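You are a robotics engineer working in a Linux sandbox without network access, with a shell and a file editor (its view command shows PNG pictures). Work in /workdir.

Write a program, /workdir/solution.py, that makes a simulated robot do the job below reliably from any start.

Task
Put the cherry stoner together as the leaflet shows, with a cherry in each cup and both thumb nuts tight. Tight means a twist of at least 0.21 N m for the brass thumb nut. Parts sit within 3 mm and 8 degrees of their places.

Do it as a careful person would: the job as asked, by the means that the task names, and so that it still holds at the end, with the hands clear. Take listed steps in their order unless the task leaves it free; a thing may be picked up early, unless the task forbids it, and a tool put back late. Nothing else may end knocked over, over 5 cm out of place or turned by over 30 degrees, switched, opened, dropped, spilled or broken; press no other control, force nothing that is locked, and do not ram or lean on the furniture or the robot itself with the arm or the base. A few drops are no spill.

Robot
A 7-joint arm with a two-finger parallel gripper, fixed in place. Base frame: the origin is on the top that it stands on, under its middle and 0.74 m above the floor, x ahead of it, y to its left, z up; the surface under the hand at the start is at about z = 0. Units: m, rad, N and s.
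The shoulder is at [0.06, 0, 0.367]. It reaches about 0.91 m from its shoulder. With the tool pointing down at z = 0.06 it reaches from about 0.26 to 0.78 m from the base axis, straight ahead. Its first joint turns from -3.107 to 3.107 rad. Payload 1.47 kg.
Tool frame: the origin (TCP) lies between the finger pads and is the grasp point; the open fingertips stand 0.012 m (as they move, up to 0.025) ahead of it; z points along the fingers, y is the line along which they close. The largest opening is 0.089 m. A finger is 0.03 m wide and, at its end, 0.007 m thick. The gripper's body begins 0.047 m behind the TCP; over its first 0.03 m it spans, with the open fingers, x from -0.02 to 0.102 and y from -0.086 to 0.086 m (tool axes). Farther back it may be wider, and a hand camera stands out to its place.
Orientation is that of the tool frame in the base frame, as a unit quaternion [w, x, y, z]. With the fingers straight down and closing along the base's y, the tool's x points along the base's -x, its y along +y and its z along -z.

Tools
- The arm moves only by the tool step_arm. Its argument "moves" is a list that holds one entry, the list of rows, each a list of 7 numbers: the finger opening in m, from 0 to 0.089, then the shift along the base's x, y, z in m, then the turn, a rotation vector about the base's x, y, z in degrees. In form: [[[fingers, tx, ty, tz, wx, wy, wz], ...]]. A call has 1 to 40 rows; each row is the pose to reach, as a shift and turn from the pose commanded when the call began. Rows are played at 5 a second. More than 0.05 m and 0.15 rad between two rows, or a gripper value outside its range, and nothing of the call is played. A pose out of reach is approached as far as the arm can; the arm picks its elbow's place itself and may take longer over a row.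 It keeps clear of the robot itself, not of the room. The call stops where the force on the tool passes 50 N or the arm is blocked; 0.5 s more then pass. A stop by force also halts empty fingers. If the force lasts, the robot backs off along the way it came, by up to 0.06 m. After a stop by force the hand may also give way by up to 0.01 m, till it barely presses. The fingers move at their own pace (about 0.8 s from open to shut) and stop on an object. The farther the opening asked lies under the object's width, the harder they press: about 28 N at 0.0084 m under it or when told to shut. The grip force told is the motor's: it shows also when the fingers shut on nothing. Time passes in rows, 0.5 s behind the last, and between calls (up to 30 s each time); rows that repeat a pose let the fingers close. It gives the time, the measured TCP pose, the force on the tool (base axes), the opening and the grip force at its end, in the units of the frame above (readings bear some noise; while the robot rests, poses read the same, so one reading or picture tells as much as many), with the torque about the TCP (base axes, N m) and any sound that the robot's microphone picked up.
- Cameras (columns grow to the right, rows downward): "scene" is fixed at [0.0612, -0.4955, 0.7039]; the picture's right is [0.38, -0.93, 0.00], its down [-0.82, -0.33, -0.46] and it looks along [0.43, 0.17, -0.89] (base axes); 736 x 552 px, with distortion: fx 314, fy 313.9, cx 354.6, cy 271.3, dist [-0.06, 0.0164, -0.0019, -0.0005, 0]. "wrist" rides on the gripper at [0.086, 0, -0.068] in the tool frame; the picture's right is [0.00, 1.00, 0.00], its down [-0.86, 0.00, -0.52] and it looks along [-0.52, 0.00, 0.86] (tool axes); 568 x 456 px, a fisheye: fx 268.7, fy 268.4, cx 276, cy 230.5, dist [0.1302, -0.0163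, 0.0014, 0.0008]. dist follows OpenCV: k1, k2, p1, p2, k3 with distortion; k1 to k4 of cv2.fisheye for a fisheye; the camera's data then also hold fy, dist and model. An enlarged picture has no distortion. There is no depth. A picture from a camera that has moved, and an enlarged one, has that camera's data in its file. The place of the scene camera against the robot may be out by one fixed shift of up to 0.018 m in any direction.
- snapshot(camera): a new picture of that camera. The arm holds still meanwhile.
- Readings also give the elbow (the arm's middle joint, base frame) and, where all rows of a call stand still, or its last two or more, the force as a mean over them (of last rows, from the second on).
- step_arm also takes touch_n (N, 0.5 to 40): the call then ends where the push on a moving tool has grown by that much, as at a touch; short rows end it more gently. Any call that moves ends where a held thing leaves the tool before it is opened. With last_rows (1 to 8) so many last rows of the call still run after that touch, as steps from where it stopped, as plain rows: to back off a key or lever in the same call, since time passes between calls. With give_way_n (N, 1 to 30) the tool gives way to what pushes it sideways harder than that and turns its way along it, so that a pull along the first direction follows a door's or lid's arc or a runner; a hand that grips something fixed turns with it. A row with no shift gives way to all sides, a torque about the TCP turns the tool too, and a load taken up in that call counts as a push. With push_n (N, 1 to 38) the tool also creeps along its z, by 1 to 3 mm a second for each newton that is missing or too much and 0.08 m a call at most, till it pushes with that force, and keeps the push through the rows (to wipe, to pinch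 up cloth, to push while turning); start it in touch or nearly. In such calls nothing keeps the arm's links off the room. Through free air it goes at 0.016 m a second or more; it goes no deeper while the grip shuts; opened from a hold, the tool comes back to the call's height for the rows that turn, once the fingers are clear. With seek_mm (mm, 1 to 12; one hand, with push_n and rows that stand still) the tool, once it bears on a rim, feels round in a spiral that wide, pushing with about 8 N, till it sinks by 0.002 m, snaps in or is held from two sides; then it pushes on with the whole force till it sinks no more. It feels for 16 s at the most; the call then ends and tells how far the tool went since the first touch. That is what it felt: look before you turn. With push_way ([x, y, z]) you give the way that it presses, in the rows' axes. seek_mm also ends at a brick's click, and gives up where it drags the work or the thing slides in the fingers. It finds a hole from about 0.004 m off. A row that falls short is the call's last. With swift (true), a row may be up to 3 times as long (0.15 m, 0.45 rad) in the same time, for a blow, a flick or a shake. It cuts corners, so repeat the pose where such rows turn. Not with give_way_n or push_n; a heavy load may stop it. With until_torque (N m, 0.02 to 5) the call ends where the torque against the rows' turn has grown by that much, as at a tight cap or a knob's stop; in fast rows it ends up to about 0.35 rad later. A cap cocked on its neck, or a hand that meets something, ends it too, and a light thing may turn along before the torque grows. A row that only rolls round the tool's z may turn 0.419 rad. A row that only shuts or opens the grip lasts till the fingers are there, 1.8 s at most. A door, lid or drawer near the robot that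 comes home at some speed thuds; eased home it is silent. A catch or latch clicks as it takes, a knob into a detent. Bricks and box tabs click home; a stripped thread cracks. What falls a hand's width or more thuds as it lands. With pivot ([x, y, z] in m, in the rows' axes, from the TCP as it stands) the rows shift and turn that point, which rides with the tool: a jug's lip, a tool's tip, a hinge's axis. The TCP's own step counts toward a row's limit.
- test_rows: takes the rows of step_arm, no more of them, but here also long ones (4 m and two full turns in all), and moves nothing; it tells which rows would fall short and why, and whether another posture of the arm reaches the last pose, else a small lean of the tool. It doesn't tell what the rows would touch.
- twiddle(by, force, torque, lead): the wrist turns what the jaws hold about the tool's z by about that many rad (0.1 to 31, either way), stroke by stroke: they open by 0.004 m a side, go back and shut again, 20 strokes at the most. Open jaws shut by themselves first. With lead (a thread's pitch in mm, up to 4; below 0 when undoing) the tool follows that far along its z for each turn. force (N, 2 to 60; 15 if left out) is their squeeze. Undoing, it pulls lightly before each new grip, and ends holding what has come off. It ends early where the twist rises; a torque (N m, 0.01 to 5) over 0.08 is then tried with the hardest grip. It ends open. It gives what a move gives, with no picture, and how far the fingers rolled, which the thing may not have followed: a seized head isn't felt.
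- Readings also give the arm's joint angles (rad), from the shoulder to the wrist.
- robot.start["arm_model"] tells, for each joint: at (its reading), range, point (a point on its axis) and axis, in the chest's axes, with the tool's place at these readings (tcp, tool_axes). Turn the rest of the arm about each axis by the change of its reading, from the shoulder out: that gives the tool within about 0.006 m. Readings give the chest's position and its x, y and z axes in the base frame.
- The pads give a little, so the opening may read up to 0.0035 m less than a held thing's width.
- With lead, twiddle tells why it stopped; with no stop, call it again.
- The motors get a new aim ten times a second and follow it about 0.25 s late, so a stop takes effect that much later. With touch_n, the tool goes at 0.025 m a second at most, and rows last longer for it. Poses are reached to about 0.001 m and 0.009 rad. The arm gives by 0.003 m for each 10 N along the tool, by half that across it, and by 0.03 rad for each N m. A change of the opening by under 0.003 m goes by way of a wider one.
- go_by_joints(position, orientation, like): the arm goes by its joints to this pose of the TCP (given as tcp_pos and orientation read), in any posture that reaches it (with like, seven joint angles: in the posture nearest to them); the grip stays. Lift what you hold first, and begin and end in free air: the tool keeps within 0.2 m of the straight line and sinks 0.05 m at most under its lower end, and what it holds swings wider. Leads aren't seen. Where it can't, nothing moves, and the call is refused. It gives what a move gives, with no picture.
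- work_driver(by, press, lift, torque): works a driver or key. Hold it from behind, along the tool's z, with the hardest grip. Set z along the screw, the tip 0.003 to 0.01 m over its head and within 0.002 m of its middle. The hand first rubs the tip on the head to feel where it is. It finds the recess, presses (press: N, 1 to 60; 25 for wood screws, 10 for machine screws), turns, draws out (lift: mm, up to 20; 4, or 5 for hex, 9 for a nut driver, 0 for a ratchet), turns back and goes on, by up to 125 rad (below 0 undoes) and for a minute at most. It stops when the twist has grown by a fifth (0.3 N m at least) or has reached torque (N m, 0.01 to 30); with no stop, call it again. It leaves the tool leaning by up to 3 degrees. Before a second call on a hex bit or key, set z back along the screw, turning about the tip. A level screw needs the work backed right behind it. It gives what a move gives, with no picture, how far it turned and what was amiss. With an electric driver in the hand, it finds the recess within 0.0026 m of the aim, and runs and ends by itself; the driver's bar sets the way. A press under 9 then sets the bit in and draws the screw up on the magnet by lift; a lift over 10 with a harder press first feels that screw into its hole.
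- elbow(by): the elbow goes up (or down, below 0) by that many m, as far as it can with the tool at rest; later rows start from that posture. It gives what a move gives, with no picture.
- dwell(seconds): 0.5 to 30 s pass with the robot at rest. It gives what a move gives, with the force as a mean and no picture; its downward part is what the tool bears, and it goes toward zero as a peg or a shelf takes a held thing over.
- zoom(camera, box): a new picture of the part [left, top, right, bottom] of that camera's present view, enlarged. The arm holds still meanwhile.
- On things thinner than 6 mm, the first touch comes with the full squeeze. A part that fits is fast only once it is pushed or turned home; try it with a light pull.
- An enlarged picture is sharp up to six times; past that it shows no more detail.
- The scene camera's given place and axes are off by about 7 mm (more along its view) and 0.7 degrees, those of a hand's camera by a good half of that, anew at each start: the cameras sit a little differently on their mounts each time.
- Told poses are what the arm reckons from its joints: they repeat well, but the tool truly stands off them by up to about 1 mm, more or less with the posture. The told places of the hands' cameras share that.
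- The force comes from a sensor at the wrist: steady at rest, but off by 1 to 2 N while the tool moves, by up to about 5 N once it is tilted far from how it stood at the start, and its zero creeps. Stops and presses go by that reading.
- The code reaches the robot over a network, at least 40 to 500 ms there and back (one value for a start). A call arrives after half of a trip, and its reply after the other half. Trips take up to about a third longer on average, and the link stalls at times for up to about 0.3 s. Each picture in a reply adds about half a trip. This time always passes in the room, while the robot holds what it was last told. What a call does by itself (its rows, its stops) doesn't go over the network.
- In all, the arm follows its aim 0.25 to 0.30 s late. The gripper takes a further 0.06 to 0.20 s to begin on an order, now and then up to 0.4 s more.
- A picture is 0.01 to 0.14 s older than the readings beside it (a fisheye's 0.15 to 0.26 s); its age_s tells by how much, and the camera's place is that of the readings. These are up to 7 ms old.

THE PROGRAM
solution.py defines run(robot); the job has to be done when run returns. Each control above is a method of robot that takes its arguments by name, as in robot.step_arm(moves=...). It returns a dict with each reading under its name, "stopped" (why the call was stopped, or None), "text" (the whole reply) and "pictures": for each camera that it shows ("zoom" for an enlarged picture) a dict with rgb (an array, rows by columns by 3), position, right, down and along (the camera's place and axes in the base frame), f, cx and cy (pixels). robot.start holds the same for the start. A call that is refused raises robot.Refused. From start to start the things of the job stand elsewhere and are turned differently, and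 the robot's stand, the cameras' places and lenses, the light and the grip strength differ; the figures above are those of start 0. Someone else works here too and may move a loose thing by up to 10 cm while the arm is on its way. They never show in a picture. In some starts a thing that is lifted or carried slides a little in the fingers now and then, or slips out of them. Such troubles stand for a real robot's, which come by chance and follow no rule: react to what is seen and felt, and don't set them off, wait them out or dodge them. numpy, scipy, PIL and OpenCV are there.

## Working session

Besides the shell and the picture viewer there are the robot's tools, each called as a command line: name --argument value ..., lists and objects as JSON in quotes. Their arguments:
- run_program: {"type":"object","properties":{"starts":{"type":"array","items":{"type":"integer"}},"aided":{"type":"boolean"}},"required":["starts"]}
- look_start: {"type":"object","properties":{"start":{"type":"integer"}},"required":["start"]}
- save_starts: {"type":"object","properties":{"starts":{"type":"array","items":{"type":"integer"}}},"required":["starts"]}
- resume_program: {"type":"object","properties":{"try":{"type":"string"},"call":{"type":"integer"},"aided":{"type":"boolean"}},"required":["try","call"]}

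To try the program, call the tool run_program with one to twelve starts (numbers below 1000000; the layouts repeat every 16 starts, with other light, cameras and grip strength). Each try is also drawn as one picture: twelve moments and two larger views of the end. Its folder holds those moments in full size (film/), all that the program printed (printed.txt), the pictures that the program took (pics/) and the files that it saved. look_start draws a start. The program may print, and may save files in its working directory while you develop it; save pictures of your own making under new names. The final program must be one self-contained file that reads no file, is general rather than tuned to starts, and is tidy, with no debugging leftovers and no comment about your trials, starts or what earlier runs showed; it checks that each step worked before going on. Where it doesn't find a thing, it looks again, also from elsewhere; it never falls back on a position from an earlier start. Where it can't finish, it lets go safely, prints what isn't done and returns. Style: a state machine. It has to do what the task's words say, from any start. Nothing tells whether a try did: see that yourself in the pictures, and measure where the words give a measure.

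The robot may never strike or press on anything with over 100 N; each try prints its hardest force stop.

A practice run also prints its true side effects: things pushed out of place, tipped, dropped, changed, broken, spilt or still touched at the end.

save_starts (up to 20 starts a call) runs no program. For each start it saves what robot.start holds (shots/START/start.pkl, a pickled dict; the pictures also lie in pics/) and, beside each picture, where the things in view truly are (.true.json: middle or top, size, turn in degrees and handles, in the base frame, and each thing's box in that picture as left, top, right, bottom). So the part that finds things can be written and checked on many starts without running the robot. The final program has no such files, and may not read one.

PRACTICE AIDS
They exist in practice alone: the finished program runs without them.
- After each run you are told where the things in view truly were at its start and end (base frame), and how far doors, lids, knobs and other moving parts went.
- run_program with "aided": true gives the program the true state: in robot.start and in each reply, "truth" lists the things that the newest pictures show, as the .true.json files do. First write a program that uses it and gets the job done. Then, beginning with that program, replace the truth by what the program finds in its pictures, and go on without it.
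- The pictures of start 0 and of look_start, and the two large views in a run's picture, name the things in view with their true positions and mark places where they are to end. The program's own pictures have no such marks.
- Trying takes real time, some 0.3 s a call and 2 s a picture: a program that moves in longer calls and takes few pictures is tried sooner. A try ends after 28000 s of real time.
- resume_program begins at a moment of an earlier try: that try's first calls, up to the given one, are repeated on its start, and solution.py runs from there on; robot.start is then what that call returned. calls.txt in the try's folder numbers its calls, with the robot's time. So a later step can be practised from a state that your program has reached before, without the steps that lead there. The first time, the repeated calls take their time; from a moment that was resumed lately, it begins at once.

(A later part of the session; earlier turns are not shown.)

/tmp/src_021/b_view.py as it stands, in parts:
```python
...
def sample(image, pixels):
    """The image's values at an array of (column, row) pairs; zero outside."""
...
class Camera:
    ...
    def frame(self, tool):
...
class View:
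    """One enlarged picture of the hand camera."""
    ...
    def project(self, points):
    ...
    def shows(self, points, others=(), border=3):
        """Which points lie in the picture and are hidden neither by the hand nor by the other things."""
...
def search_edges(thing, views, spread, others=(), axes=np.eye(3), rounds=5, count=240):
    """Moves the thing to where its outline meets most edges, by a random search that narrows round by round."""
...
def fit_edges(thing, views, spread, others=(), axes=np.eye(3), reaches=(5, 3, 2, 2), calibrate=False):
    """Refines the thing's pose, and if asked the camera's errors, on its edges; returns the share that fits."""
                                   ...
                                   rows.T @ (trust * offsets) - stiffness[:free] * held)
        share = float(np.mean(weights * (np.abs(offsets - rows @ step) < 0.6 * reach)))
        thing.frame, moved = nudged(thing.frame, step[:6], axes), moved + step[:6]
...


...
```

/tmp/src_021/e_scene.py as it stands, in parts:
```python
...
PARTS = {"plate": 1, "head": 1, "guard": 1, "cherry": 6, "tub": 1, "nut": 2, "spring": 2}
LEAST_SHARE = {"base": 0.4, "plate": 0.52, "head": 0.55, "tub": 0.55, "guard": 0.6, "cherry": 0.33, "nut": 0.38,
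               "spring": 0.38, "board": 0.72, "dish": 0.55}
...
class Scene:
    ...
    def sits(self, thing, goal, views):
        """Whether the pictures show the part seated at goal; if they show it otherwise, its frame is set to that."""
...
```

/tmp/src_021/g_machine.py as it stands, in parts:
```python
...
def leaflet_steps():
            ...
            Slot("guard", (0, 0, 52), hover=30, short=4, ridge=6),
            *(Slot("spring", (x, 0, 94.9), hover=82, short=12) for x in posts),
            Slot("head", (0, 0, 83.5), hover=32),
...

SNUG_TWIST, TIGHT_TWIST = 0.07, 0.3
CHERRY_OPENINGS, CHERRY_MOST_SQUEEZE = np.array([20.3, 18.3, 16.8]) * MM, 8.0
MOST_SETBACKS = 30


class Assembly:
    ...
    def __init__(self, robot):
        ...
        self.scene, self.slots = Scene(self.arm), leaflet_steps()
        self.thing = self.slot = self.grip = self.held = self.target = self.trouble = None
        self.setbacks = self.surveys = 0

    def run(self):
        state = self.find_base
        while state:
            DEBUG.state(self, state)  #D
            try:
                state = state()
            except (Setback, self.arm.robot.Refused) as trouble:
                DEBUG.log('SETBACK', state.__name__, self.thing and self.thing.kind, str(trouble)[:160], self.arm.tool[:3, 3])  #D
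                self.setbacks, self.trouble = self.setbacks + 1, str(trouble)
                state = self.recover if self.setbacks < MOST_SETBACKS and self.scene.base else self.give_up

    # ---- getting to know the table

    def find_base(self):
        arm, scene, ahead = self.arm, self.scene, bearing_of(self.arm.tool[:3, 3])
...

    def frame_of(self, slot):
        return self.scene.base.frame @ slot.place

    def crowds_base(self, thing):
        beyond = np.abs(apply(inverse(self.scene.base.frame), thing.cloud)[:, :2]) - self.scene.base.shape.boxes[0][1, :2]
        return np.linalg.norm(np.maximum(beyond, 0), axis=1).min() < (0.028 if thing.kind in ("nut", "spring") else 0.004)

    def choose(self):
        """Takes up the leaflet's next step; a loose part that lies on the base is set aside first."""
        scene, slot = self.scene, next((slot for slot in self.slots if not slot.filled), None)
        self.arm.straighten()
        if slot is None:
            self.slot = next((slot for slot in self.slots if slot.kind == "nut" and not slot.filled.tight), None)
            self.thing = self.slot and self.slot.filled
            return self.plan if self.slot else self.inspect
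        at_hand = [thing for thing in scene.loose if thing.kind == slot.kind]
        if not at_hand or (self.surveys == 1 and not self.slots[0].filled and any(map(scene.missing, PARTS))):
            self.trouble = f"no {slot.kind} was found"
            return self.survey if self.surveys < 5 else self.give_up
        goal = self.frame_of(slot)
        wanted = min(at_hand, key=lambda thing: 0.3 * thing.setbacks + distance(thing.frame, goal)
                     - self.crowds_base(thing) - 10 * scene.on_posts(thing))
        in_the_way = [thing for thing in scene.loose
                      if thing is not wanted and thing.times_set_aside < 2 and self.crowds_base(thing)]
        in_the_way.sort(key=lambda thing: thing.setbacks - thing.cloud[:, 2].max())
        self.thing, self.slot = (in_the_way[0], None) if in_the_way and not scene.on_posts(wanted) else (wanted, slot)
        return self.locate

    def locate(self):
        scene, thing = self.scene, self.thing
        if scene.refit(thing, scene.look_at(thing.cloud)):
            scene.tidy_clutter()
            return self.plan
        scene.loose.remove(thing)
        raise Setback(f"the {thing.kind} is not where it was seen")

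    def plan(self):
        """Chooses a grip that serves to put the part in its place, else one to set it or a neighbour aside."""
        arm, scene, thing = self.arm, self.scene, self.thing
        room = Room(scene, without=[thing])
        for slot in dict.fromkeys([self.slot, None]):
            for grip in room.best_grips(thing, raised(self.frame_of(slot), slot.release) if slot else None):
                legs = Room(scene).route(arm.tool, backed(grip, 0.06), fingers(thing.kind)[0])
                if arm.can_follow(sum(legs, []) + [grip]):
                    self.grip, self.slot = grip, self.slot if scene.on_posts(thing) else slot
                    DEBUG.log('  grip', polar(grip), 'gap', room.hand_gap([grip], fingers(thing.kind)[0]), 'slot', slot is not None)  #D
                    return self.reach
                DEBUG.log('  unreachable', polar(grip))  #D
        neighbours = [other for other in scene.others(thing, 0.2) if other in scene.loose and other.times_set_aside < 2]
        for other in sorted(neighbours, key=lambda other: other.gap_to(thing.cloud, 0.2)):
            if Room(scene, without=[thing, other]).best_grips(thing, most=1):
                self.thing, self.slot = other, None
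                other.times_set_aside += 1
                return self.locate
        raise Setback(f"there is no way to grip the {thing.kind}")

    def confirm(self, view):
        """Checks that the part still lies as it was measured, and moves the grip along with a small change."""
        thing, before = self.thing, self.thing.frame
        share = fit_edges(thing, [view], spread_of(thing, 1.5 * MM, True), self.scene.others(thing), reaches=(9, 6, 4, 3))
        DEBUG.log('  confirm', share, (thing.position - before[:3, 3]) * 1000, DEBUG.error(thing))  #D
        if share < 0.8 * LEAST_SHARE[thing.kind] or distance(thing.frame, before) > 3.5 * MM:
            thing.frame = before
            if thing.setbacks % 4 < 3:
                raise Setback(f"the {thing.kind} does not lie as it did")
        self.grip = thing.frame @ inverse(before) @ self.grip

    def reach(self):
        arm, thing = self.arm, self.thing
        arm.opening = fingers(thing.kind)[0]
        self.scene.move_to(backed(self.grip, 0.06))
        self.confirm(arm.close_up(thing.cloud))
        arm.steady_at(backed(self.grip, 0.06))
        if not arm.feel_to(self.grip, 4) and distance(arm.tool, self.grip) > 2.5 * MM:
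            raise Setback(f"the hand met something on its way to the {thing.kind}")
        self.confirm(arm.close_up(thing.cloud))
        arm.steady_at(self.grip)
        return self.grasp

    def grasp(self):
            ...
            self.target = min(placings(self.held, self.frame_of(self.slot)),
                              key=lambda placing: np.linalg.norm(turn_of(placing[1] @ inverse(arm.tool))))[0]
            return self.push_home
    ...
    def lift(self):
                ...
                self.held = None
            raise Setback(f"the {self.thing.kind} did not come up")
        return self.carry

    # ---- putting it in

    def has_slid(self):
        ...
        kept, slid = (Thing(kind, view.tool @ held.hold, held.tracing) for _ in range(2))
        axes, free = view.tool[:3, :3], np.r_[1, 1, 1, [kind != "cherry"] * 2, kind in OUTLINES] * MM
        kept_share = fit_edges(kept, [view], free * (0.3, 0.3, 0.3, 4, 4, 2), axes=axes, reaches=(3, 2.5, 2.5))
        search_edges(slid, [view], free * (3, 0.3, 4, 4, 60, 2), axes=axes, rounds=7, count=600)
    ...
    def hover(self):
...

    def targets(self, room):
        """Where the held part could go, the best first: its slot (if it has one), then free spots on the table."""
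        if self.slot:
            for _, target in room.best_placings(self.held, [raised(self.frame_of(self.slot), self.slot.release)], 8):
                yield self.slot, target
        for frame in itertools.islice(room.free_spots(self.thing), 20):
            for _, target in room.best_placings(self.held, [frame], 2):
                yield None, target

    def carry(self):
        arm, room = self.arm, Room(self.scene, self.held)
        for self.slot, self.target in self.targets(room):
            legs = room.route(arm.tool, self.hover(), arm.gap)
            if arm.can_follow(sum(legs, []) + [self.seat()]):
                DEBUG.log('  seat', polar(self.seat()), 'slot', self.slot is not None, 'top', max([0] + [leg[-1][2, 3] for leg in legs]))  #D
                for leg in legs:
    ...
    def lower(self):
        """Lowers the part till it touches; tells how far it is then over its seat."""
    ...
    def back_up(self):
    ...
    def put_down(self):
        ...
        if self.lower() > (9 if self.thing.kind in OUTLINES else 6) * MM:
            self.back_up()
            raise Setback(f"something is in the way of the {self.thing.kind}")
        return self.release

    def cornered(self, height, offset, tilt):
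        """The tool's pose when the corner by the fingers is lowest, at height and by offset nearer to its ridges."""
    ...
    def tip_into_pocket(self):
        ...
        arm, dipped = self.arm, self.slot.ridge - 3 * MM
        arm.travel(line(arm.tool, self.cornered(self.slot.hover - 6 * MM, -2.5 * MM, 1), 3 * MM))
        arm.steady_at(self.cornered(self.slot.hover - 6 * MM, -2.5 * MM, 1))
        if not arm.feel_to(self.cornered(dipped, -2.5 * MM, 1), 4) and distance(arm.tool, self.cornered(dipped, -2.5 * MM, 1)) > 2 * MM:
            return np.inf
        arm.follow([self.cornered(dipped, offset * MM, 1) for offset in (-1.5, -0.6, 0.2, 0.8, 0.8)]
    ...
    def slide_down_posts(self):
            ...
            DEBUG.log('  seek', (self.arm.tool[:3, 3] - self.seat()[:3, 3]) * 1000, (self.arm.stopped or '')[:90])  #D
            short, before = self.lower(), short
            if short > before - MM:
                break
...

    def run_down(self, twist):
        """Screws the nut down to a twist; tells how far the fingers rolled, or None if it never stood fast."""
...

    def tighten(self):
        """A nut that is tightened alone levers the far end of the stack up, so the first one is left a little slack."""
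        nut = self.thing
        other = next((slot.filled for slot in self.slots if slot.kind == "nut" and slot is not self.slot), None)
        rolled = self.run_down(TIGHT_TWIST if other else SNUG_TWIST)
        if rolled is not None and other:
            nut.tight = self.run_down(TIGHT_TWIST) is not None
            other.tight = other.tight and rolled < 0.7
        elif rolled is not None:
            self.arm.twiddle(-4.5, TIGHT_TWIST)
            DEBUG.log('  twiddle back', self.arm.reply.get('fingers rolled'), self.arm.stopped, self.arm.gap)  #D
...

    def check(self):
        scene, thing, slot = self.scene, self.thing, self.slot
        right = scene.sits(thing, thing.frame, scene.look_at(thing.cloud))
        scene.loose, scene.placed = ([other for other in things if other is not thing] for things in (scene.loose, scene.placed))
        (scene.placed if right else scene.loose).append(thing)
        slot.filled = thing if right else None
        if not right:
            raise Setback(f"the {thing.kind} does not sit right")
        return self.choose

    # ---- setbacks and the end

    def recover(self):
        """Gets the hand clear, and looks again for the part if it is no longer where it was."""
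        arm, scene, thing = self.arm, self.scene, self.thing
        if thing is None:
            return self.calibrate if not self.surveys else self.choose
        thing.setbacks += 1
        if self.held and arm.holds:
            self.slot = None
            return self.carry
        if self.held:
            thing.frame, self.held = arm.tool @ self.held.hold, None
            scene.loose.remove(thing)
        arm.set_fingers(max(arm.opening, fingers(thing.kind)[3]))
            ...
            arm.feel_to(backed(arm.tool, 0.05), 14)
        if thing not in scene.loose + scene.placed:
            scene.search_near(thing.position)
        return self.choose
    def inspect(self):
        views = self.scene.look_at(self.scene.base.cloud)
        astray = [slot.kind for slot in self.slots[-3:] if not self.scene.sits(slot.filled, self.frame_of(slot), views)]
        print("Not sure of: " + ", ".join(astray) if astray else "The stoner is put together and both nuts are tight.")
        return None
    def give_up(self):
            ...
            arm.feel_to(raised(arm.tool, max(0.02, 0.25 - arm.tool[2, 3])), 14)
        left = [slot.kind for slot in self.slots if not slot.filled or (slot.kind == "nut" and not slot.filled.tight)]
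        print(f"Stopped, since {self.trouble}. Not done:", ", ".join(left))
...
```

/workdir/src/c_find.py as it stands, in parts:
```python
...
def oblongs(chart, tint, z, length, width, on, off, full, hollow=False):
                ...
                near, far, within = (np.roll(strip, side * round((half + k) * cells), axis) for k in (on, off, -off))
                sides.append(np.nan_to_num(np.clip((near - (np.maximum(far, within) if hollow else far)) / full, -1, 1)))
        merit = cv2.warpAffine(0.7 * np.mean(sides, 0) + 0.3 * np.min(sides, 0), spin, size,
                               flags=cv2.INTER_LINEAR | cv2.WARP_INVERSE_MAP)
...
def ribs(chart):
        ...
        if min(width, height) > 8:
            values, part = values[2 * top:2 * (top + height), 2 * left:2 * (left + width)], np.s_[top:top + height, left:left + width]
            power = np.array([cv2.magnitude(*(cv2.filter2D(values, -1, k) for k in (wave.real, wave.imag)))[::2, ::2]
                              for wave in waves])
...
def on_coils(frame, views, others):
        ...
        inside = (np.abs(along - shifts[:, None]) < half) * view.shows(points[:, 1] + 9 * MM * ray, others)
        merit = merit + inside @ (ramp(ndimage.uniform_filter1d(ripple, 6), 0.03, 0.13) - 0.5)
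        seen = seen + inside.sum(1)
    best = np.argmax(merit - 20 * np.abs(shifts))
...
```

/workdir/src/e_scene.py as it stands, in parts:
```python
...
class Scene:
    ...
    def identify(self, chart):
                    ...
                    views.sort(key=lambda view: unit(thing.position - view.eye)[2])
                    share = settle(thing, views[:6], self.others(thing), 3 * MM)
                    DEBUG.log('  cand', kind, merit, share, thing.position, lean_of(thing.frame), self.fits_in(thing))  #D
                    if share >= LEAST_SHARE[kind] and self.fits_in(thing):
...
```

```bash
cd /workdir && python - <<'E'
G='src/g_machine.py'
s=open(G).read()
def sub(a,b):
    global s
    assert s.count(a)==1,(a,s.count(a)); s=s.replace(a,b)
def method(name,text):
    global s
    i=s.index(f'    def {name}('); ends=[k for k in (s.find('\n    def ',i+5),s.find('\n    # ----',i+5),s.find('\n\ndef ',i+5)) if k>0]; j=min(ends)
    s=s[:i]+text.lstrip('\n')+s[j+(0 if text else 1):]
sub('hover=82, short=12','hover=88, short=12')
sub('''SNUG_TWIST, TIGHT_TWIST = 0.07, 0.3
CHERRY_OPENINGS, CHERRY_MOST_SQUEEZE = np.array([20.3, 18.3, 16.8]) * MM, 8.0
MOST_SETBACKS = 30
''','''SNUG_TWISTS, TIGHT_TWISTS = (0.07,) * 6, (0.29,) * 4 + (0.25, 0.23)
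CHERRY_OPENINGS, CHERRY_SQUEEZES = np.arange(22.4, 17.5, -0.6) * MM, (0.85, 7.0)
MOST_SETBACKS, MOST_SECONDS = 30, 6000
MOST_SECONDS = 2700  #D
''')
method('run','''
    def run(self):
        state = self.find_base
        while state and self.setbacks < MOST_SETBACKS and self.arm.reply["t"] < MOST_SECONDS:
            DEBUG.state(self, state)  #D
            try:
                state = state()
            except (Setback, self.arm.robot.Refused) as trouble:
                DEBUG.log('SETBACK', state.__name__, self.thing and self.thing.kind, str(trouble)[:160], self.arm.tool[:3, 3])  #D
                self.setbacks, self.trouble = self.setbacks + 1, str(trouble)
                state = self.recover if self.scene.base else self.give_up
        if state:
            self.give_up()
''')
sub('''        self.thing = self.slot = self.grip = self.held = self.target = self.trouble = None
        self.setbacks = self.surveys = 0
''','''        self.thing = self.slot = self.grip = self.held = self.target = None
        self.setbacks, self.surveys, self.trouble = 0, 0, "the time ran out"
''')
method('frame_of','''
    def frame_of(self, slot):
        return self.scene.base.frame @ slot.place

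    def open_slots(self, kind):
        return [slot for slot in self.slots if slot.kind == kind and not slot.filled]

    def goals(self):
        """The slots that the part may go to, each with the frame at which it is let go; cherries go in order."""
        kind = self.thing.kind
        slots = self.open_slots(kind)[:1 if kind == "cherry" else None]
        if self.slot and self.scene.on_posts(self.thing):
            slots = [self.slot]
        return {slot: raised(self.frame_of(slot), slot.release) for slot in slots}
''')
method('choose','''
    def choose(self):
        """Takes up the leaflet's next step; a loose part that lies on the base is set aside first."""
        scene, kind, self.grip = self.scene, next((slot.kind for slot in self.slots if not slot.filled), None), None
        self.arm.straighten()
        if kind is None:
            self.slot = min(self.slots[-2:], key=lambda slot: (slot.filled.times_tightened, slot is self.slot))
            self.thing = self.slot.filled
            return self.plan if self.thing.times_tightened < 2 else self.inspect
        at_hand, slots = [thing for thing in scene.loose if thing.kind == kind], self.open_slots(kind)
        if not at_hand or (self.surveys == 1 and not self.slots[0].filled and any(map(scene.missing, PARTS))):
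            self.trouble = f"no {kind} was found"
            return self.survey if self.surveys < 5 else self.give_up
        for self.thing, self.slot in itertools.product(at_hand, slots):
            if not self.thing.setbacks and distance(self.thing.frame, self.frame_of(self.slot)) < 4 * MM:
                return self.check
        wanted = min(at_hand, key=lambda thing: 0.3 * thing.setbacks + distance(thing.frame, self.frame_of(slots[0]))
                     - 0.5 * is_lying(thing) - self.crowds_base(thing) - 10 * scene.on_posts(thing))
        in_the_way = [thing for thing in scene.loose
                      if thing is not wanted and thing.times_set_aside < 2 and self.crowds_base(thing)]
        self.thing, self.slot = wanted, min(slots, key=lambda slot: distance(wanted.frame, self.frame_of(slot)))
        if in_the_way and not scene.on_posts(wanted):
            self.thing, self.slot = min(in_the_way, key=lambda thing: thing.setbacks - thing.cloud[:, 2].max()), None
        return self.locate
''')
sub('''        scene.loose.remove(thing)
        raise Setback(f"the {thing.kind} is not where it was seen")
''','''        scene.strike(thing)
        raise Setback(f"the {thing.kind} is not where it was seen")

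    def workable_grip(self, frame, goals):
        """The best grip on the part at frame that the arm can reach and, if there are goals, take on to one."""
        arm, thing, room = self.arm, Thing(self.thing.kind, frame), Room(self.scene, without=[self.thing])
        thing.failed_grips = self.thing.failed_grips
        for grip in room.best_grips(thing, goals):
            held = Held(thing, inverse(grip) @ frame)
            there = sum(room.route(arm.tool, backed(grip, 0.06), fingers(thing.kind)[0]), []) + [grip]
            seats = [target @ inverse(held.upright) for _, target in room.best_placings(held, goals, 3)]
            for seat in seats if goals else [grip]:
                if arm.can_follow(there + arc(raised(grip, 0.05), raised(seat, 0.08)) + [seat]):
                    return grip
            DEBUG.log('  unreachable', polar(grip), len(seats))  #D
        return None
''')
method('plan','''
    def plan(self):
        """Chooses a grip that serves to put the part in its place, else one to set it or a neighbour aside."""
        scene, thing = self.scene, self.thing
        self.grip = self.workable_grip(thing.frame, list(self.goals().values())) if self.slot else None
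        if self.grip is None and thing.times_set_aside < 4:
            self.grip, self.slot = self.workable_grip(thing.frame, []), self.slot if scene.on_posts(thing) else None
        if self.grip is not None:
            DEBUG.log('  grip', polar(self.grip), 'gap', Room(scene, without=[thing]).hand_gap([self.grip], fingers(thing.kind)[0]), 'slot', self.slot is not None)  #D
            return self.reach
        neighbours = [other for other in scene.others(thing, 0.2) if other in scene.loose and other.times_set_aside < 2]
        for other in sorted(neighbours, key=lambda other: other.gap_to(thing.cloud, 0.2)):
            if Room(scene, without=[thing, other]).best_grips(thing, most=1):
                self.thing, self.slot = other, None
                other.times_set_aside += 1
                return self.locate
        if thing.setbacks % 3 == 2 and thing in scene.loose:
            scene.strike(thing)
        raise Setback(f"there is no way to grip the {thing.kind}")
''')
method('confirm','''
    def confirm(self, view):
        """Checks that the part still lies as it was measured, and moves the grip along with a small change."""
        thing, before, others = self.thing, self.thing.frame, self.scene.others(self.thing)
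        if len(view.outline(thing, others)[0]) < 12:
            return
        share = fit_edges(thing, [view], spread_of(thing, 1.5 * MM, True), others, reaches=(9, 6, 4, 3))
        if is_lying(thing):
            thing.frame = thing.frame @ pose((0, 0, -apply(inverse(before), thing.position)[2]))
        DEBUG.log('  confirm', share, (thing.position - before[:3, 3]) * 1000, DEBUG.error(thing))  #D
        if share < 0.8 * LEAST_SHARE[thing.kind] or distance(thing.frame, before) > 3.5 * MM:
            thing.frame = before
            if thing.setbacks % 4 < 3:
                raise Setback(f"the {thing.kind} does not lie as it did")
        self.grip = thing.frame @ inverse(before) @ self.grip
''')
sub('''        arm, thing = self.arm, self.thing
        _, width, squeezed, _ = fingers(thing.kind)
        for opening in CHERRY_OPENINGS if thing.kind == "cherry" else [squeezed]:
            arm.set_fingers(opening)
            if arm.squeeze > 1.8:
                break
        DEBUG.log('  shut', arm.gap * 1000, arm.squeeze)  #D
        if not arm.holds or abs(arm.gap - width) > 4.5 * MM or (thing.kind == "cherry" and arm.squeeze > CHERRY_MOST_SQUEEZE):
            raise Setback(f"the fingers did not close on the {thing.kind} alone")
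''','''        """Closes the fingers; on a cherry, which bruises, by small steps till it is just held."""
        arm, thing = self.arm, self.thing
        _, width, squeezed, _ = fingers(thing.kind)
        openings, (least, most) = (CHERRY_OPENINGS, CHERRY_SQUEEZES) if thing.kind == "cherry" else ([squeezed], (0, 60))
        for opening in openings:
            arm.set_fingers(opening)
            if arm.squeeze > least:
                break
        DEBUG.log('  shut', arm.opening * 1000, arm.gap * 1000, arm.squeeze)  #D
        if not arm.holds or abs(arm.gap - width) > 4.5 * MM or arm.squeeze > most:
            if not arm.holds and thing in self.scene.loose:
                self.scene.strike(thing)
            raise Setback(f"the fingers did not close on the {thing.kind} alone")
''')
sub("key=lambda placing: np.linalg.norm(turn_of(placing[1] @ inverse(arm.tool))))[0]","key=lambda placing: angle_between(arm.tool, placing[1]))[0]")
sub('''            raise Setback(f"the {self.thing.kind} did not come up")
''','''            raise Setback(f"the {self.thing.kind} did not come up")
        self.grip = None
''')
sub('''        axes, free = view.tool[:3, :3], np.r_[1, 1, 1, [kind != "cherry"] * 2, kind in OUTLINES] * MM
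''','''        axes = (view.tool @ pose(turn=(0, np.arctan2(*held.hold[::2, 2]) * (kind == "spring"), 0)))[:3, :3]
        free = np.r_[1, 1, kind != "spring", [kind != "cherry"] * 2, kind in OUTLINES] * MM
''')
method('targets','''
    def targets(self, room):
        """Where the held part could go, the best first: into a slot if it is meant to, else onto open table.

        A spot from which it can later be taken to its slot comes before the others.
        """
        goals = self.goals()
        for _, target in room.best_placings(self.held, goals.values(), 8) if self.slot else ():
            yield min(goals, key=lambda slot: distance(goals[slot], target)), target
        spots = list(itertools.islice(room.free_spots(self.thing), 60))
        handy = (spot for spot in spots if self.workable_grip(spot, list(goals.values())) is not None)
        for spot in itertools.chain(handy, spots):
            for _, target in room.best_placings(self.held, [spot], 2):
                yield None, target
''')
sub("            legs = room.route(arm.tool, self.hover(), arm.gap)\n","            legs = room.low_route(arm.tool, self.hover(), arm.gap)\n")
sub('''            self.back_up()
            raise Setback(f"something is in the way of the {self.thing.kind}")
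''','''            self.back_up()
            self.slot = None
            raise Setback(f"something is in the way of the {self.thing.kind}")
''')
sub('''        if not arm.feel_to(self.cornered(dipped, -2.5 * MM, 1), 4) and distance(arm.tool, self.cornered(dipped, -2.5 * MM, 1)) > 2 * MM:
''','''        if not arm.feel_to(inside, 4) and distance(arm.tool, inside) > 2 * MM:
''')
sub('''        arm.travel(line(arm.tool, self.cornered(self.slot.hover - 6 * MM, -2.5 * MM, 1), 3 * MM))
        arm.steady_at(self.cornered(self.slot.hover - 6 * MM, -2.5 * MM, 1))
''','''        above, inside = (self.cornered(height, -2.5 * MM, 1) for height in (self.slot.hover - 6 * MM, dipped))
        arm.travel(line(arm.tool, above, 3 * MM))
        arm.steady_at(above)
''')
sub('''            short, before = self.lower(), short
''','''            if np.hypot(*((self.arm.tool @ self.held.hold) - self.target)[:2, 3]) > 5 * MM:
                return np.inf
            short, before = self.lower(), short
''')
sub('''                return self.carry
        raise Setback(f"the {self.thing.kind} does not go in")
''','''                return self.carry
        self.slot = None
        raise Setback(f"the {self.thing.kind} does not go in")
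''')
method('run_down','')
method('tighten','''
    def tighten(self):
        """A nut that is tightened alone levers the far end of the head up, so the first one is left a little slack."""
        alone = len(self.open_slots("nut")) > 1
        fast = any(self.arm.twiddle(25, twist) for twist in (SNUG_TWISTS if alone else TIGHT_TWISTS))
        if fast and alone:
            self.arm.twiddle(-4.5, TIGHT_TWISTS[0])
        self.thing.times_tightened += fast and not alone
        return self.release
''')
method('check','''
    def check(self):
        """Looks whether the part sits in its place, and whether the cherries are still in their cups."""
        scene, thing, slot = self.scene, self.thing, self.slot
        views = scene.look_at(thing.cloud)
        shown, right = scene.seating(thing, self.frame_of(slot), views)
        self.vacate(slot)
        scene.loose = [other for other in scene.loose if other is not thing]
        if not right:
            scene.loose += [thing] if shown else []
            raise Setback(f"the {thing.kind} does not sit right")
        slot.filled = thing
        scene.placed.append(thing)
        for cup in self.slots:
            if cup.kind == "cherry" and cup.filled and all(view.shows(cup.filled.cloud).all() for view in views):
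                DEBUG.log('  red', redness(cup.filled.position, views)) if redness(cup.filled.position, views) < 0.7 else 0  #D
                if redness(cup.filled.position, views) < 0.25:
                    self.vacate(cup)
        return self.choose

    def vacate(self, slot):
        self.scene.placed = [thing for thing in self.scene.placed if thing is not slot.filled]
        slot.filled = None
''')
sub('''        if self.held and arm.holds:
            self.slot = None
            return self.carry
''','''        if self.grip is not None:
            thing.failed_grips.append(self.grip)
        if self.held and arm.holds:
            self.slot = self.slot if thing.setbacks % 3 else None
            return self.carry
''')
sub("        if thing not in scene.loose + scene.placed:\n","        if thing not in scene.things:\n")
sub('''        astray = [slot.kind for slot in self.slots[-3:] if not self.scene.sits(slot.filled, self.frame_of(slot), views)]
''','''        astray = [slot.kind for slot in self.slots[-3:] if not all(self.scene.seating(slot.filled, self.frame_of(slot), views))]
''')
sub('''(slot.kind == "nut" and not slot.filled.tight)]''','''(slot.kind == "nut" and not slot.filled.times_tightened)]''')
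open(G,'w').write(s)
E
python tools/build.py && python tools/names.py; awk 'length>125 && !/#D$/ {print FILENAME": "FNR}' src/*.py
```

```text
1931 lines 102431 bytes
undefined ['RESUME']
unused ['last_truth', 'persistent_id', 'persistent_load', 'rgb', 'sys', 'time', 'truth']
unknown attrs []
long lines [639, 1337, 1861, 1874]
src/c_find.py: 102
src/f_plan.py: 136
src/g_machine.py: 448
src/g_machine.py: 461
```

```bash
cd /workdir && grep -n "def \|NAMES" tools/off.py; sed -n '/def new_views/,/^def /p' tools/off.py | head -20; cat > /tmp/t1.py <<'E'
import sys,time; sys.path.insert(0,'/workdir/tools')
from st import *
G=everything(); globals().update({k:v for k,v in G.items() if not k.startswith('__')})
lines=[]; DEBUG.log=lambda *a: lines.append(a)
for n in eval(sys.argv[1]):
    d=f'runs/021_start{n}'; job=state(G,f'021_start{n}',40); S=job.scene; M=metas(d)
    first=[v for v,l in events(d,'> survey')][0]+1
    V=new_views(G,d,range(first,first+18))[1] if 0 else None
    cam=job.arm.camera; V=[]
    import cv2
    for k in range(first,first+18):
        m=M[k]; p=dict(m['p']); p['rgb']=cv2.imread(sorted(glob.glob(d+'/pics/*zoom*.png'))[k])[...,::-1]; V.append(View(p,cam,m['tcp'],m['gap']))
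    DEBUG.last_truth=[t for k in range(first,first+18) for t in M[k]['truth']]
    cam.table_colour=np.median([v.image[::4,::4].reshape(-1,3) for v in V],(0,1)); S.disproved=[]
    t0=time.time(); lines.clear(); S.map_surface(zip(V[::2],V[1::2])); S.identify(Chart(V,around(0.22,bearing_of(S.base.position),0),0.66))
    print(n,f'{time.time()-t0:.0f}s missing',[k for k in PARTS if S.missing(k)],'clutter',len(S.clutter))
    for a in lines:
        if a[0]=='found' and a[1] in ('nut','spring','tub'): print('   ',a[1],a[2].round(3),a[3])
        if a[0]=='  cand' and a[1] in ('nut','spring') and a[3]>0.4: print('      c',a[1],round(a[2],2),round(a[3],2),a[4].round(3),round(np.degrees(a[5])),a[6])
    pickle.dump((S.surface,S.clutter,[(t.kind,t.frame) for t in S.fixed+S.loose]),open(f'/tmp/sc{n}.pkl','wb'))
E
ls runs/021_start48/pics | head -3; python /tmp/t1.py "(48,49,51,52)"
```

```text
4:def load(*parts):
7:def pic(f):
10:def truth(d):
12:def start_of(n): return pickle.load(open(f'/workdir/shots/{n%16}/start.pkl','rb'))
13:def overlay(view,things,others=(),sc=1):
19:def old_views(g,d,cam,opening=0.089):
26:NAMES={'white stone tub':'tub','white cup plate':'plate','ripe cherry':'cherry','clear splash guard':'guard','red punch head':'head','coil spring':'spring','brass thumb nut':'nut','shallow cherry dish':'dish','peg board':'board','stoner leaflet':'leaflet'}
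27:def survey(G,d):
34:def new_views(G,d,which=None,cam=None):
44:def survey2(G,d):
def new_views(G,d,which=None,cam=None):
    cam=cam or G['Camera'](pickle.load(open(d+'/start.pkl','rb')) if os.path.exists(d+'/start.pkl') else start_of(int(d.split('start')[-1])))
    F=sorted(glob.glob(d+'/pics/*zoom.png'),key=lambda f:int(f.split('/')[-1].split('_')[0])); M=sorted(glob.glob(d+'/views/*.pkl')); F=F[len(F)-len(M):] if len(F)>len(M) else F
    V=[];T={}
    for i in (range(len(M)) if which is None else which):
        m=pickle.load(open(M[i],'rb')); p=pic(F[i]); assert abs(p['f']-m['p']['f'])<.2 and abs(p['cx']-m['p']['cx'])<.2
        if which is not None: cam.error,cam.table_colour=m['error'],m['colour']
        v=G['View'](p,cam,m['tcp'],m['gap']); v.n=i; v.meta=m; V.append(v)
        for t in m['truth'] or []: T[t['name'],tuple(t['centre'])]=t
    return cam,V,list(T.values())
def survey2(G,d):
000_scene.json
000_scene.png
000_wrist.json
0027_survey.pkl
48 44s missing ['tub'] clutter 3963
      c nut 0.99 0.86 [ 0.48 -0.22  0.02] 0 True
      c nut 0.86 0.83 [ 0.13 -0.16  0.01] 0 True
    nut [ 0.48 -0.22  0.02] ERR[-0.4, -0.2, -0.5] lean 0.0/0
    nut [ 0.13 -0.16  0.01] ERR[-0.2, -0.0, -0.5] lean 0.0/0
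      c spring 0.94 0.8 [ 0.15 -0.49  0.03] 0 True
      c spring 0.71 0.56 [ 0.66 -0.39  0.04] 21 False
      c spring 0.71 0.62 [ 0.49 -0.37  0.02] 4 False
      c spring 0.68 0.65 [ 0.1  -0.46  0.01] 90 True
      c spring 0.66 0.62 [ 0.49 -0.37  0.02] 6 False
      c spring 0.6 0.54 [ 0.67 -0.38  0.03] 20 False
    spring [ 0.15 -0.49  0.03] ERR[-0.4, 0.3, -0.1] lean 0.0/0
    spring [ 0.1  -0.46  0.01] ERR[-0.5, 6.3, 0.5] lean 90.0/90
0033_survey.pkl
49 47s missing [] clutter 4033
    tub [0.55 0.3  0.  ] ERR[0.2, 0.7, 0.0] lean 0.0/0 yaw 0.3
      c nut 0.97 0.81 [ 0.41 -0.28  0.01] 0 True
      c nut 0.66 0.61 [ 0.01 -0.36  0.01] 0 True
      c nut 0.54 0.77 [0.25 0.02 0.01] 0 True
    nut [ 0.41 -0.28  0.01] ERR[0.8, -0.0, -0.5] lean 0.0/0
    nut [0.25 0.02 0.01] ERR[-0.8, 0.2, -0.5] lean 0.0/0
      c spring 0.97 0.82 [ 0.46 -0.18  0.03] 0 True
      c spring 0.64 0.49 [0.69 0.13 0.02] 23 False
      c spring 0.52 0.54 [0.7  0.13 0.02] 23 False
      c spring 0.52 0.92 [ 0.52 -0.04  0.02] 8 False
      c spring 0.49 0.54 [ 0.67 -0.02  0.03] 8 True
      c spring 0.43 0.4 [0.52 0.41 0.03] 9 True
      c spring 0.4 0.64 [-0.08 -0.35  0.03] 13 True
      c spring 0.4 0.66 [ 0.17 -0.26  0.04] 10 False
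      c spring 0.39 0.45 [-0.02 -0.36  0.03] 0 True
      c spring 0.38 0.64 [ 0.59 -0.11  0.03] 10 True
      c spring 0.37 0.61 [0.56 0.04 0.01] 35 False
      c spring 0.37 0.8 [ 0.39 -0.15  0.03] 34 True
    spring [ 0.46 -0.18  0.03] ERR[0.2, -0.3, -0.1] lean 0.0/0
    spring [ 0.39 -0.15  0.03] ERR[-74.9, 31.3, 0.1] lean 34.4/0
0027_survey.pkl
51 36s missing [] clutter 4101
    tub [ 0.69 -0.2   0.  ] ERR[-0.4, -0.5, 0.0] lean 0.0/0 yaw -0.3
      c nut 1.0 0.84 [ 0.09 -0.51  0.01] 0 True
      c nut 0.99 0.71 [ 0.41 -0.2   0.02] 0 True
    nut [ 0.09 -0.51  0.01] ERR[0.4, -1.1, -0.5] lean 0.0/0
    nut [ 0.41 -0.2   0.02] ERR[-0.7, -0.0, -0.5] lean 0.0/0
      c spring 0.98 0.76 [ 0.   -0.37  0.03] 0 True
      c spring 0.78 0.65 [ 0.46 -0.38  0.01] 9 False
      c spring 0.77 0.55 [ 0.63 -0.38  0.02] 22 False
      c spring 0.73 0.64 [ 0.38 -0.31  0.01] 90 True
      c spring 0.68 0.61 [ 0.46 -0.38  0.01] 15 False
    spring [ 0.   -0.37  0.03] ERR[-0.6, -1.3, -0.1] lean 0.0/0
    spring [ 0.38 -0.31  0.01] ERR[-3.0, 5.5, 0.5] lean 90.0/90
0027_survey.pkl
52 26s missing [] clutter 3680
    tub [ 0.7  -0.08  0.  ] ERR[1.0, -0.8, 0.0] lean 0.0/0 yaw -0.1
      c nut 1.0 0.63 [ 0.23 -0.44  0.01] 0 True
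      c nut 1.0 0.72 [ 0.37 -0.29  0.01] 20 True
    nut [ 0.37 -0.29  0.01] ERR[-0.2, 0.2, 0.1] lean 19.5/18
    nut [ 0.23 -0.44  0.01] ERR[0.5, -1.1, -0.5] lean 0.0/0
      c spring 0.98 0.73 [ 0.09 -0.33  0.03] 0 True
      c spring 0.93 0.78 [ 0.41 -0.43  0.03] 0 True
    spring [ 0.41 -0.43  0.03] ERR[-0.6, -1.2, -0.1] lean 0.0/0
    spring [ 0.09 -0.33  0.03] ERR[-0.3, -0.2, -0.1] lean 0.0/0
```

```bash
cd /workdir && cat > /tmp/t2.py <<'E'
import sys,time; sys.path.insert(0,'/workdir/tools')
from st import *
G=everything(); globals().update({k:v for k,v in G.items() if not k.startswith('__')})
d='runs/021_start49'; first=[v for v,l in events(d,'> survey')][0]+1
cam,V,T=new_views(G,d,range(first,first+18))
for t in T:
    if 'spring' in t['name']: print(t['centre'],t.get('tilt'))
su,cl,L=pickle.load(open('/tmp/sc49.pkl','rb')); things=[Thing(k,f) for k,f in L]
sp=[t for t in things if t.kind=='spring']; p=sp[1].position; true=np.array([t['centre'] for t in T if 'spring' in t['name'] and t.get('tilt')][0])
ims=[]
for q in (p,true):
  vs=sorted([v for v in V if v.shows(q[None])[0]],key=lambda v:unit(q-v.eye)[2])[:4]
  for v in vs:
    u=v.project(q[None])[0].astype(int); im=cv2.copyMakeBorder(v.rgb[...,::-1].copy(),50,50,50,50,0)[u[1]:u[1]+100,u[0]:u[0]+100]; im=cv2.resize(im,(300,300),interpolation=cv2.INTER_CUBIC)
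    if q is p:
        for x in v.project(apply(sp[1].frame,v.outline(sp[1],[t for t in things if t is not sp[1]])[0])): cv2.circle(im,tuple(((x-u+50)*3).astype(int).tolist()),1,(0,255,0),-1)
    ims.append(im)
cv2.imwrite('viz/a.png',np.vstack([np.hstack(ims[:4]),np.hstack(ims[4:8])]))
ch=Chart(V,true*(1,1,0),0.1)
for m,f in candidates(ch,'spring')[:4]: print(m,f[:3,3],f[2,2])
E
python /tmp/t2.py; grep -h "cand spring\|found spring" runs/021_start49/log.txt | head -8 | cut -c1-150;  grep -h "cand tub\|found tub" runs/021_start48/log.txt | head -8 | cut -c1-150
```

```text
[0.464, -0.177, 0.025] 0
[0.469, 0.012, 0.007] 90
0.51462721824646 [ 0.51 -0.03  0.03] 1.0
0.4576326608657837 [0.47 0.01 0.01] 2.220446049250313e-16
0.3624802827835083 [0.55 0.03 0.03] 1.0
0.25330692529678345 [ 0.44 -0.09  0.04] 1.0
[118s v28]   cand spring 0.9711 0.8204 [0.4642, -0.1773, 0.0249] 0.0 True
[118s v28]   cand spring 0.6409 0.5492 [0.6941, 0.1277, 0.0195] 0.1485 False
[118s v28]   cand spring 0.5304 0.4406 [0.6931, 0.1285, 0.0309] 0.0 False
[118s v28]   cand spring 0.5188 0.4689 [0.5115, -0.0262, 0.0249] 0.0 True
[118s v28]   cand spring 0.4851 0.5291 [0.6754, -0.0287, 0.0463] 0.0502 False
[118s v28]   cand spring 0.4559 0.8348 [0.4668, 0.0089, 0.0075] 1.5708 True
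[118s v28] found spring [0.4642, -0.1773, 0.0249] ERR[0.2, -0.3, -0.1] lean 0.0/0
[118s v28] found spring [0.4668, 0.0089, 0.0075] ERR[-2.2, -3.1, 0.5] lean 90.0/90
[94s v26]   cand tub 0.9997 0.3038 [-0.0563, -0.166, 0.0] 0.0 True
[94s v26]   cand tub 0.9868 0.4159 [0.6376, -0.08, 0.0] 0.0 True
[94s v26]   cand tub 0.9781 0.2702 [0.2598, -0.2833, 0.0] 0.0 True
[94s v26]   cand tub 0.9529 0.393 [-0.189, -0.5117, 0.0] 0.0 True
[94s v26]   cand tub 0.9197 0.7462 [0.7725, -0.4111, -0.008] 0.0053 False
[94s v26]   cand tub 0.9173 0.2278 [0.47, -0.3594, -0.0] 0.0 True
[94s v26]   cand tub 0.9124 0.4013 [-0.0831, -0.1627, 0.0] 0.0 True
[94s v26]   cand tub 0.8435 0.2412 [0.2756, -0.2175, -0.0] 0.0 False
```

View /workdir/viz/a.png

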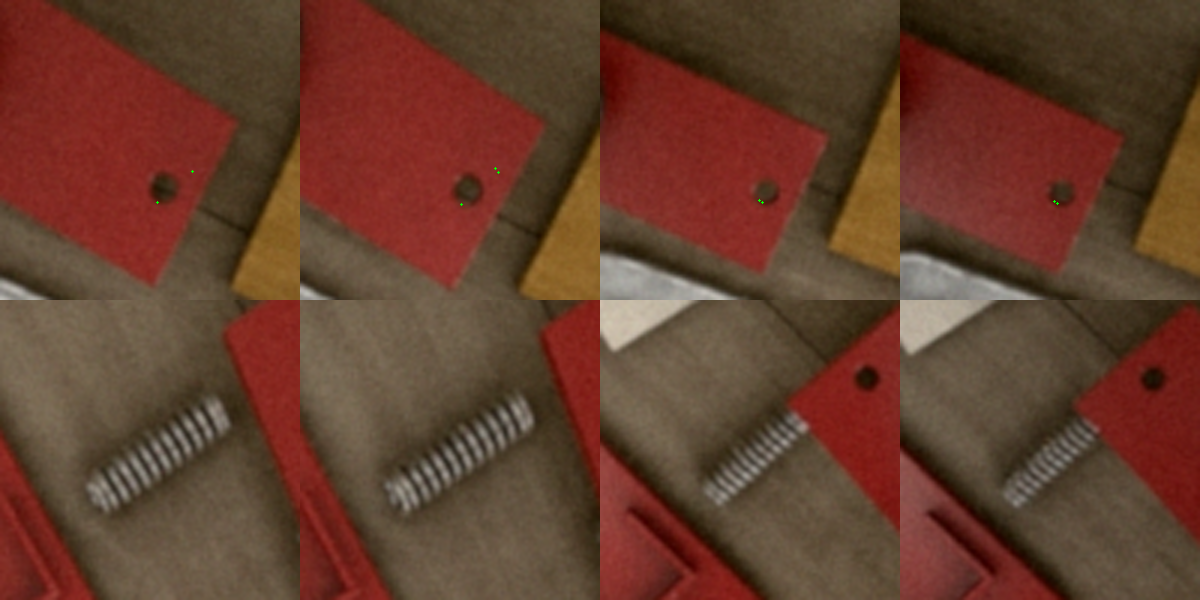

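```bash
cd /workdir && python - <<'E'
def sub(f,a,b):
    s=open(f).read(); assert s.count(a)==1,(f,a,s.count(a)); open(f,'w').write(s.replace(a,b))
sub('src/b_view.py',"share = float(np.mean(weights * (np.abs(offsets - rows @ step) < 0.6 * reach)))","share = float(weights @ (np.abs(offsets - rows @ step) < 0.6 * reach)) / max(len(rows), 14 * len(views))")
E
cat > /tmp/t3.py <<'E'
import sys,time; sys.path.insert(0,'/workdir/tools')
from st import *
G=everything(); globals().update({k:v for k,v in G.items() if not k.startswith('__')})
for n in (48,49,51):
  d=f'runs/021_start{n}'; first=[v for v,l in events(d,'> survey')][0]+1
  cam,V,T=new_views(G,d,range(first,first+18))
  t=[t for t in T if 'spring' in t['name'] and t.get('tilt')==90][0]; q=np.array(t['centre'])
  m,f=[c for c in candidates(Chart(V,q*(1,1,0),0.1),'spring') if c[1][2,2]<.5][0]
  th=Thing('spring',f); vs=sorted([v for v in V if v.shows(q[None])[0]],key=lambda v:unit(q-v.eye)[2])[:6]
  search_edges(th,vs,spread_of(th,.003,True)); f=th.frame.copy(); f[:3,3]=q; along=np.arange(-150,151)*COIL_PITCH/12
  for view in vs:
        ray = unit(view.eye - q); axis=f[:3,2]
        points = q + along[:, None, None] * axis + np.array([[-4], [0], [4]]) * MM * unit(np.cross(axis, ray))
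        light = sample(view.image, view.project(points)).mean(2)
        r = ndimage.uniform_filter1d(np.abs(light - ndimage.uniform_filter1d(light, 12, 0)).mean(1),6)
        print(n,f'{view.f/np.linalg.norm(view.eye-q)*4.2e-3:.1f}px',(r[48:254:12]*100).round().astype(int))
E
python /tmp/t3.py
```

```text
48 3.4px [ 1  0  6 10 11 13 13 11 12 11 12 13 12 10 10 15  8  2]
48 3.4px [ 1  1  4 10 11 10  9 11 10  8  9 10 10  8  8 17  8  2]
48 3.4px [ 1  1  6 11  9 12 11 14 12 11 10 10 10 13  9 14  8  2]
48 3.4px [ 1  1  5  9  9 11  9 10 11 10 13 12 12 10  8 14  8  2]
48 3.2px [ 3  1 13 21 34 29 30 30 29 31 28 25 27 22 12 11 19  1]
48 3.2px [ 2  1 10 17 27 32 31 29 28 28 24 25 23 20 14 11 18  1]
49 3.4px [5 1 4 6 8 9 9 8 8 8 8 7 7 6 4 3 2 1]
49 3.4px [4 1 6 5 8 9 8 9 8 9 9 8 7 5 4 3 1 1]
49 3.4px [1 0 1 5 3 2 3 2 2 3 3 2 3 3 3 2 1 1]
49 3.4px [1 1 0 1 3 2 2 3 2 2 2 2 2 2 1 2 0 1]
49 3.3px [1 1 7 8 7 7 6 5 6 7 5 6 6 5 3 2 1 1]
49 3.3px [1 0 0 0 3 3 3 2 2 3 2 2 2 1 2 3 0 2]
51 3.4px [ 0  1  5 10  9  8  9  8  8  8  7  7  8  7 10 19 11  5]
51 3.4px [ 0  1  6 10 11  7  8  8 10  8  9  6  5  6  7 21 14  3]
51 3.3px [ 0  0  4 12 19 20 19 18 19 20 18 19 17 17  9 16  8 12]
51 3.2px [ 1  0  4 12 16 19 17 19 16 16 19 17 16 16  8 17  9 13]
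51 3.3px [ 0  0  3  7  7  6  5  7  6  6  6  6  4  3  8  8  7 13]
51 3.2px [ 0  1  3 13 19 19 18 17 14 14 13 11 13 11 12 17 11  4]
```

```bash
cd /workdir && python - <<'E'
def sub(f,a,b):
    s=open(f).read(); assert s.count(a)==1,(f,a,s.count(a)); open(f,'w').write(s.replace(a,b))
C='src/c_find.py'
sub(C,'''        merit = merit + inside @ (ramp(ndimage.uniform_filter1d(ripple, 6), 0.03, 0.13) - 0.5)
''','''        full = min(0.13, 0.012 * COIL_PITCH * view.f / np.linalg.norm(view.eye - frame[:3, 3]))
        merit = merit + inside @ (ramp(ndimage.uniform_filter1d(ripple, 6), full / 4, full) - 0.5)
''')
sub(C,'''            values, part = values[2 * top:2 * (top + height), 2 * left:2 * (left + width)], np.s_[top:top + height, left:left + width]
''','''            values = values[2 * top:2 * (top + height), 2 * left:2 * (left + width)]
            part = np.s_[top:top + height, left:left + width]
''')
E
cat > /tmp/t4.py <<'E'
import sys,time; sys.path.insert(0,'/workdir/tools')
from st import *
G=everything(); globals().update({k:v for k,v in G.items() if not k.startswith('__')})
d='runs/021_start48'; first=[v for v,l in events(d,'> survey')][0]+1
cam,V,T=new_views(G,d,range(first,first+18))
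t=[t for t in T if 'tub' in t['name']][0]; q=np.array(t['centre']); print(q,t['yaw'])
for m,f in candidates(Chart(V,q*(1,1,0),0.15),'tub')[:2]: print(m,f[:3,3]*1000,np.degrees(yaw_of(f)))
vs=sorted([v for v in V if v.shows(q[None])[0]],key=lambda v:unit(q-v.eye)[2])[:6]
th=Thing('tub',true_frame(G,t)); print(fit_edges(th,vs,spread_of(th,.001,True)))
for s in (3,5,7,9):
  f=candidates(Chart(V,q*(1,1,0),0.15),'tub')[0][1]; r=best_fit(th,[f],vs,(),s*MM,True); print(s,r[0],r[1][:3,3]*1000)
E
python /tmp/t4.py
```

```text
[ 0.62 -0.07  0.02] 167.0
0.9771928787231445 [627. -84.   0.] 19.999999999999996
0.646080493927002 [ 645. -212.    0.] 9.999999999999998
0.9113865727963655
3 0.44105467875988213 [616.64 -86.86  -0.  ]
5 0.4758205997242647 [631.57 -86.87   0.  ]
7 0.4796571731567383 [617.77 -90.06   0.  ]
9 0.8000975616218508 [624.07 -76.99   0.  ]
```

```bash
cd /workdir && python - <<'E'
def sub(f,a,b):
    s=open(f).read(); assert s.count(a)==1,(f,a,s.count(a)); open(f,'w').write(s.replace(a,b))
C='src/c_find.py'
sub(C,'''                sides.append(np.nan_to_num(np.clip((near - (np.maximum(far, within) if hollow else far)) / full, -1, 1)))
''','''                contrast = np.nan_to_num(near - (np.maximum(far, within) if hollow else far)) / full
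                sides.append(0.9 * np.clip(contrast, -1, 1) + 0.1 * contrast)
''')
sub('src/e_scene.py','''                    share = settle(thing, views[:6], self.others(thing), 3 * MM)
''','''                    share = settle(thing, views[:6], self.others(thing), (6 if kind in OUTLINES else 3) * MM)
''')
E
cat > /tmp/t1.py <<'E'
import sys,time; sys.path.insert(0,'/workdir/tools')
from st import *
G=everything(); globals().update({k:v for k,v in G.items() if not k.startswith('__')})
lines=[]; DEBUG.log=lambda *a: lines.append(a)
for n in eval(sys.argv[1]):
    if n<40:
        cam,V,T,b,s,ch=survey2(G,f'runs/019_start{n}'); S=Scene(None); S.base=b; S.fixed.append(b)
    else:
        d=glob.glob(f'runs/*_start{n}')[0] if n not in (49,56,62) else f'runs/021_start{n}'
        first=[v for v,l in events(d,'> survey')][0]+1; call=int([l for v,l in events(d,'> survey')][0].split()[-1])
        S=state(G,d[5:],call).scene; S.disproved=[]; cam,V,T=new_views(G,d,range(first,first+18))
    cam.table_colour=np.median([v.image[::4,::4].reshape(-1,3) for v in V],(0,1)); DEBUG.last_truth=T
    t0=time.time(); lines.clear(); S.map_surface(zip(V[::2],V[1::2])); S.identify(Chart(V,around(0.22,bearing_of(S.base.position),0),0.66))
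    print(n,f'{time.time()-t0:.0f}s missing',[k for k in ('dish','board',*PARTS) if S.missing(k)],'clutter',len(S.clutter),
      [(a[1],a[3]) for a in lines if a[0]=='found' and a[3] and (np.abs(vec(a[3])).max()>(5 if a[1] in('dish','board') else 2.5))])
    F=[a[2] for a in lines if a[0]=='found']
    print('    runners-up',[(a[1],round(a[2],2),round(a[3],2)) for a in lines if a[0]=='  cand' and a[6] and a[3]>=LEAST_SHARE[a[1]] and min(np.linalg.norm(a[4]-f) for f in F)>.015 and a[1] in PARTS and a[2]+a[3]>1.0])
    pickle.dump((S.surface,S.clutter,[(t.kind,t.frame) for t in S.fixed+S.loose]),open(f'/tmp/sc{n}.pkl','wb'))
E
(OMP_NUM_THREADS=1 python /tmp/t1.py "(48,49,51,52,56,62,32)" > /tmp/o1 2>&1 &) ; OMP_NUM_THREADS=1 python /tmp/t1.py "(33,34,35,36,37,38,39)" 2>&1 | cut -c1-330; sleep 20; grep -v pkl /tmp/o1 | cut -c1-330
```

```text
Traceback (most recent call last):
  File "/tmp/t1.py", line 7, in <module>
    cam,V,T,b,s,ch=survey2(G,f'runs/019_start{n}'); S=Scene(None); S.base=b; S.fixed.append(b)
                   ~~~~~~~^^^^^^^^^^^^^^^^^^^^^^^^
  File "/workdir/tools/off.py", line 47, in survey2
    ch=G['Chart'](V,(0.4,0),0.75); b=G['Thing']('base',G['candidates'](ch,'base')[0][1])
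                                                       ~~~~~~~~~~~~~~~^^^^^^^^^^^
  File "sol", line 690, in candidates
  File "sol", line 597, in oblongs
  File "sol", line 579, in layer
  File "sol", line 579, in <genexpr>
  File "sol", line 570, in laid
IndexError: tuple index out of range
```

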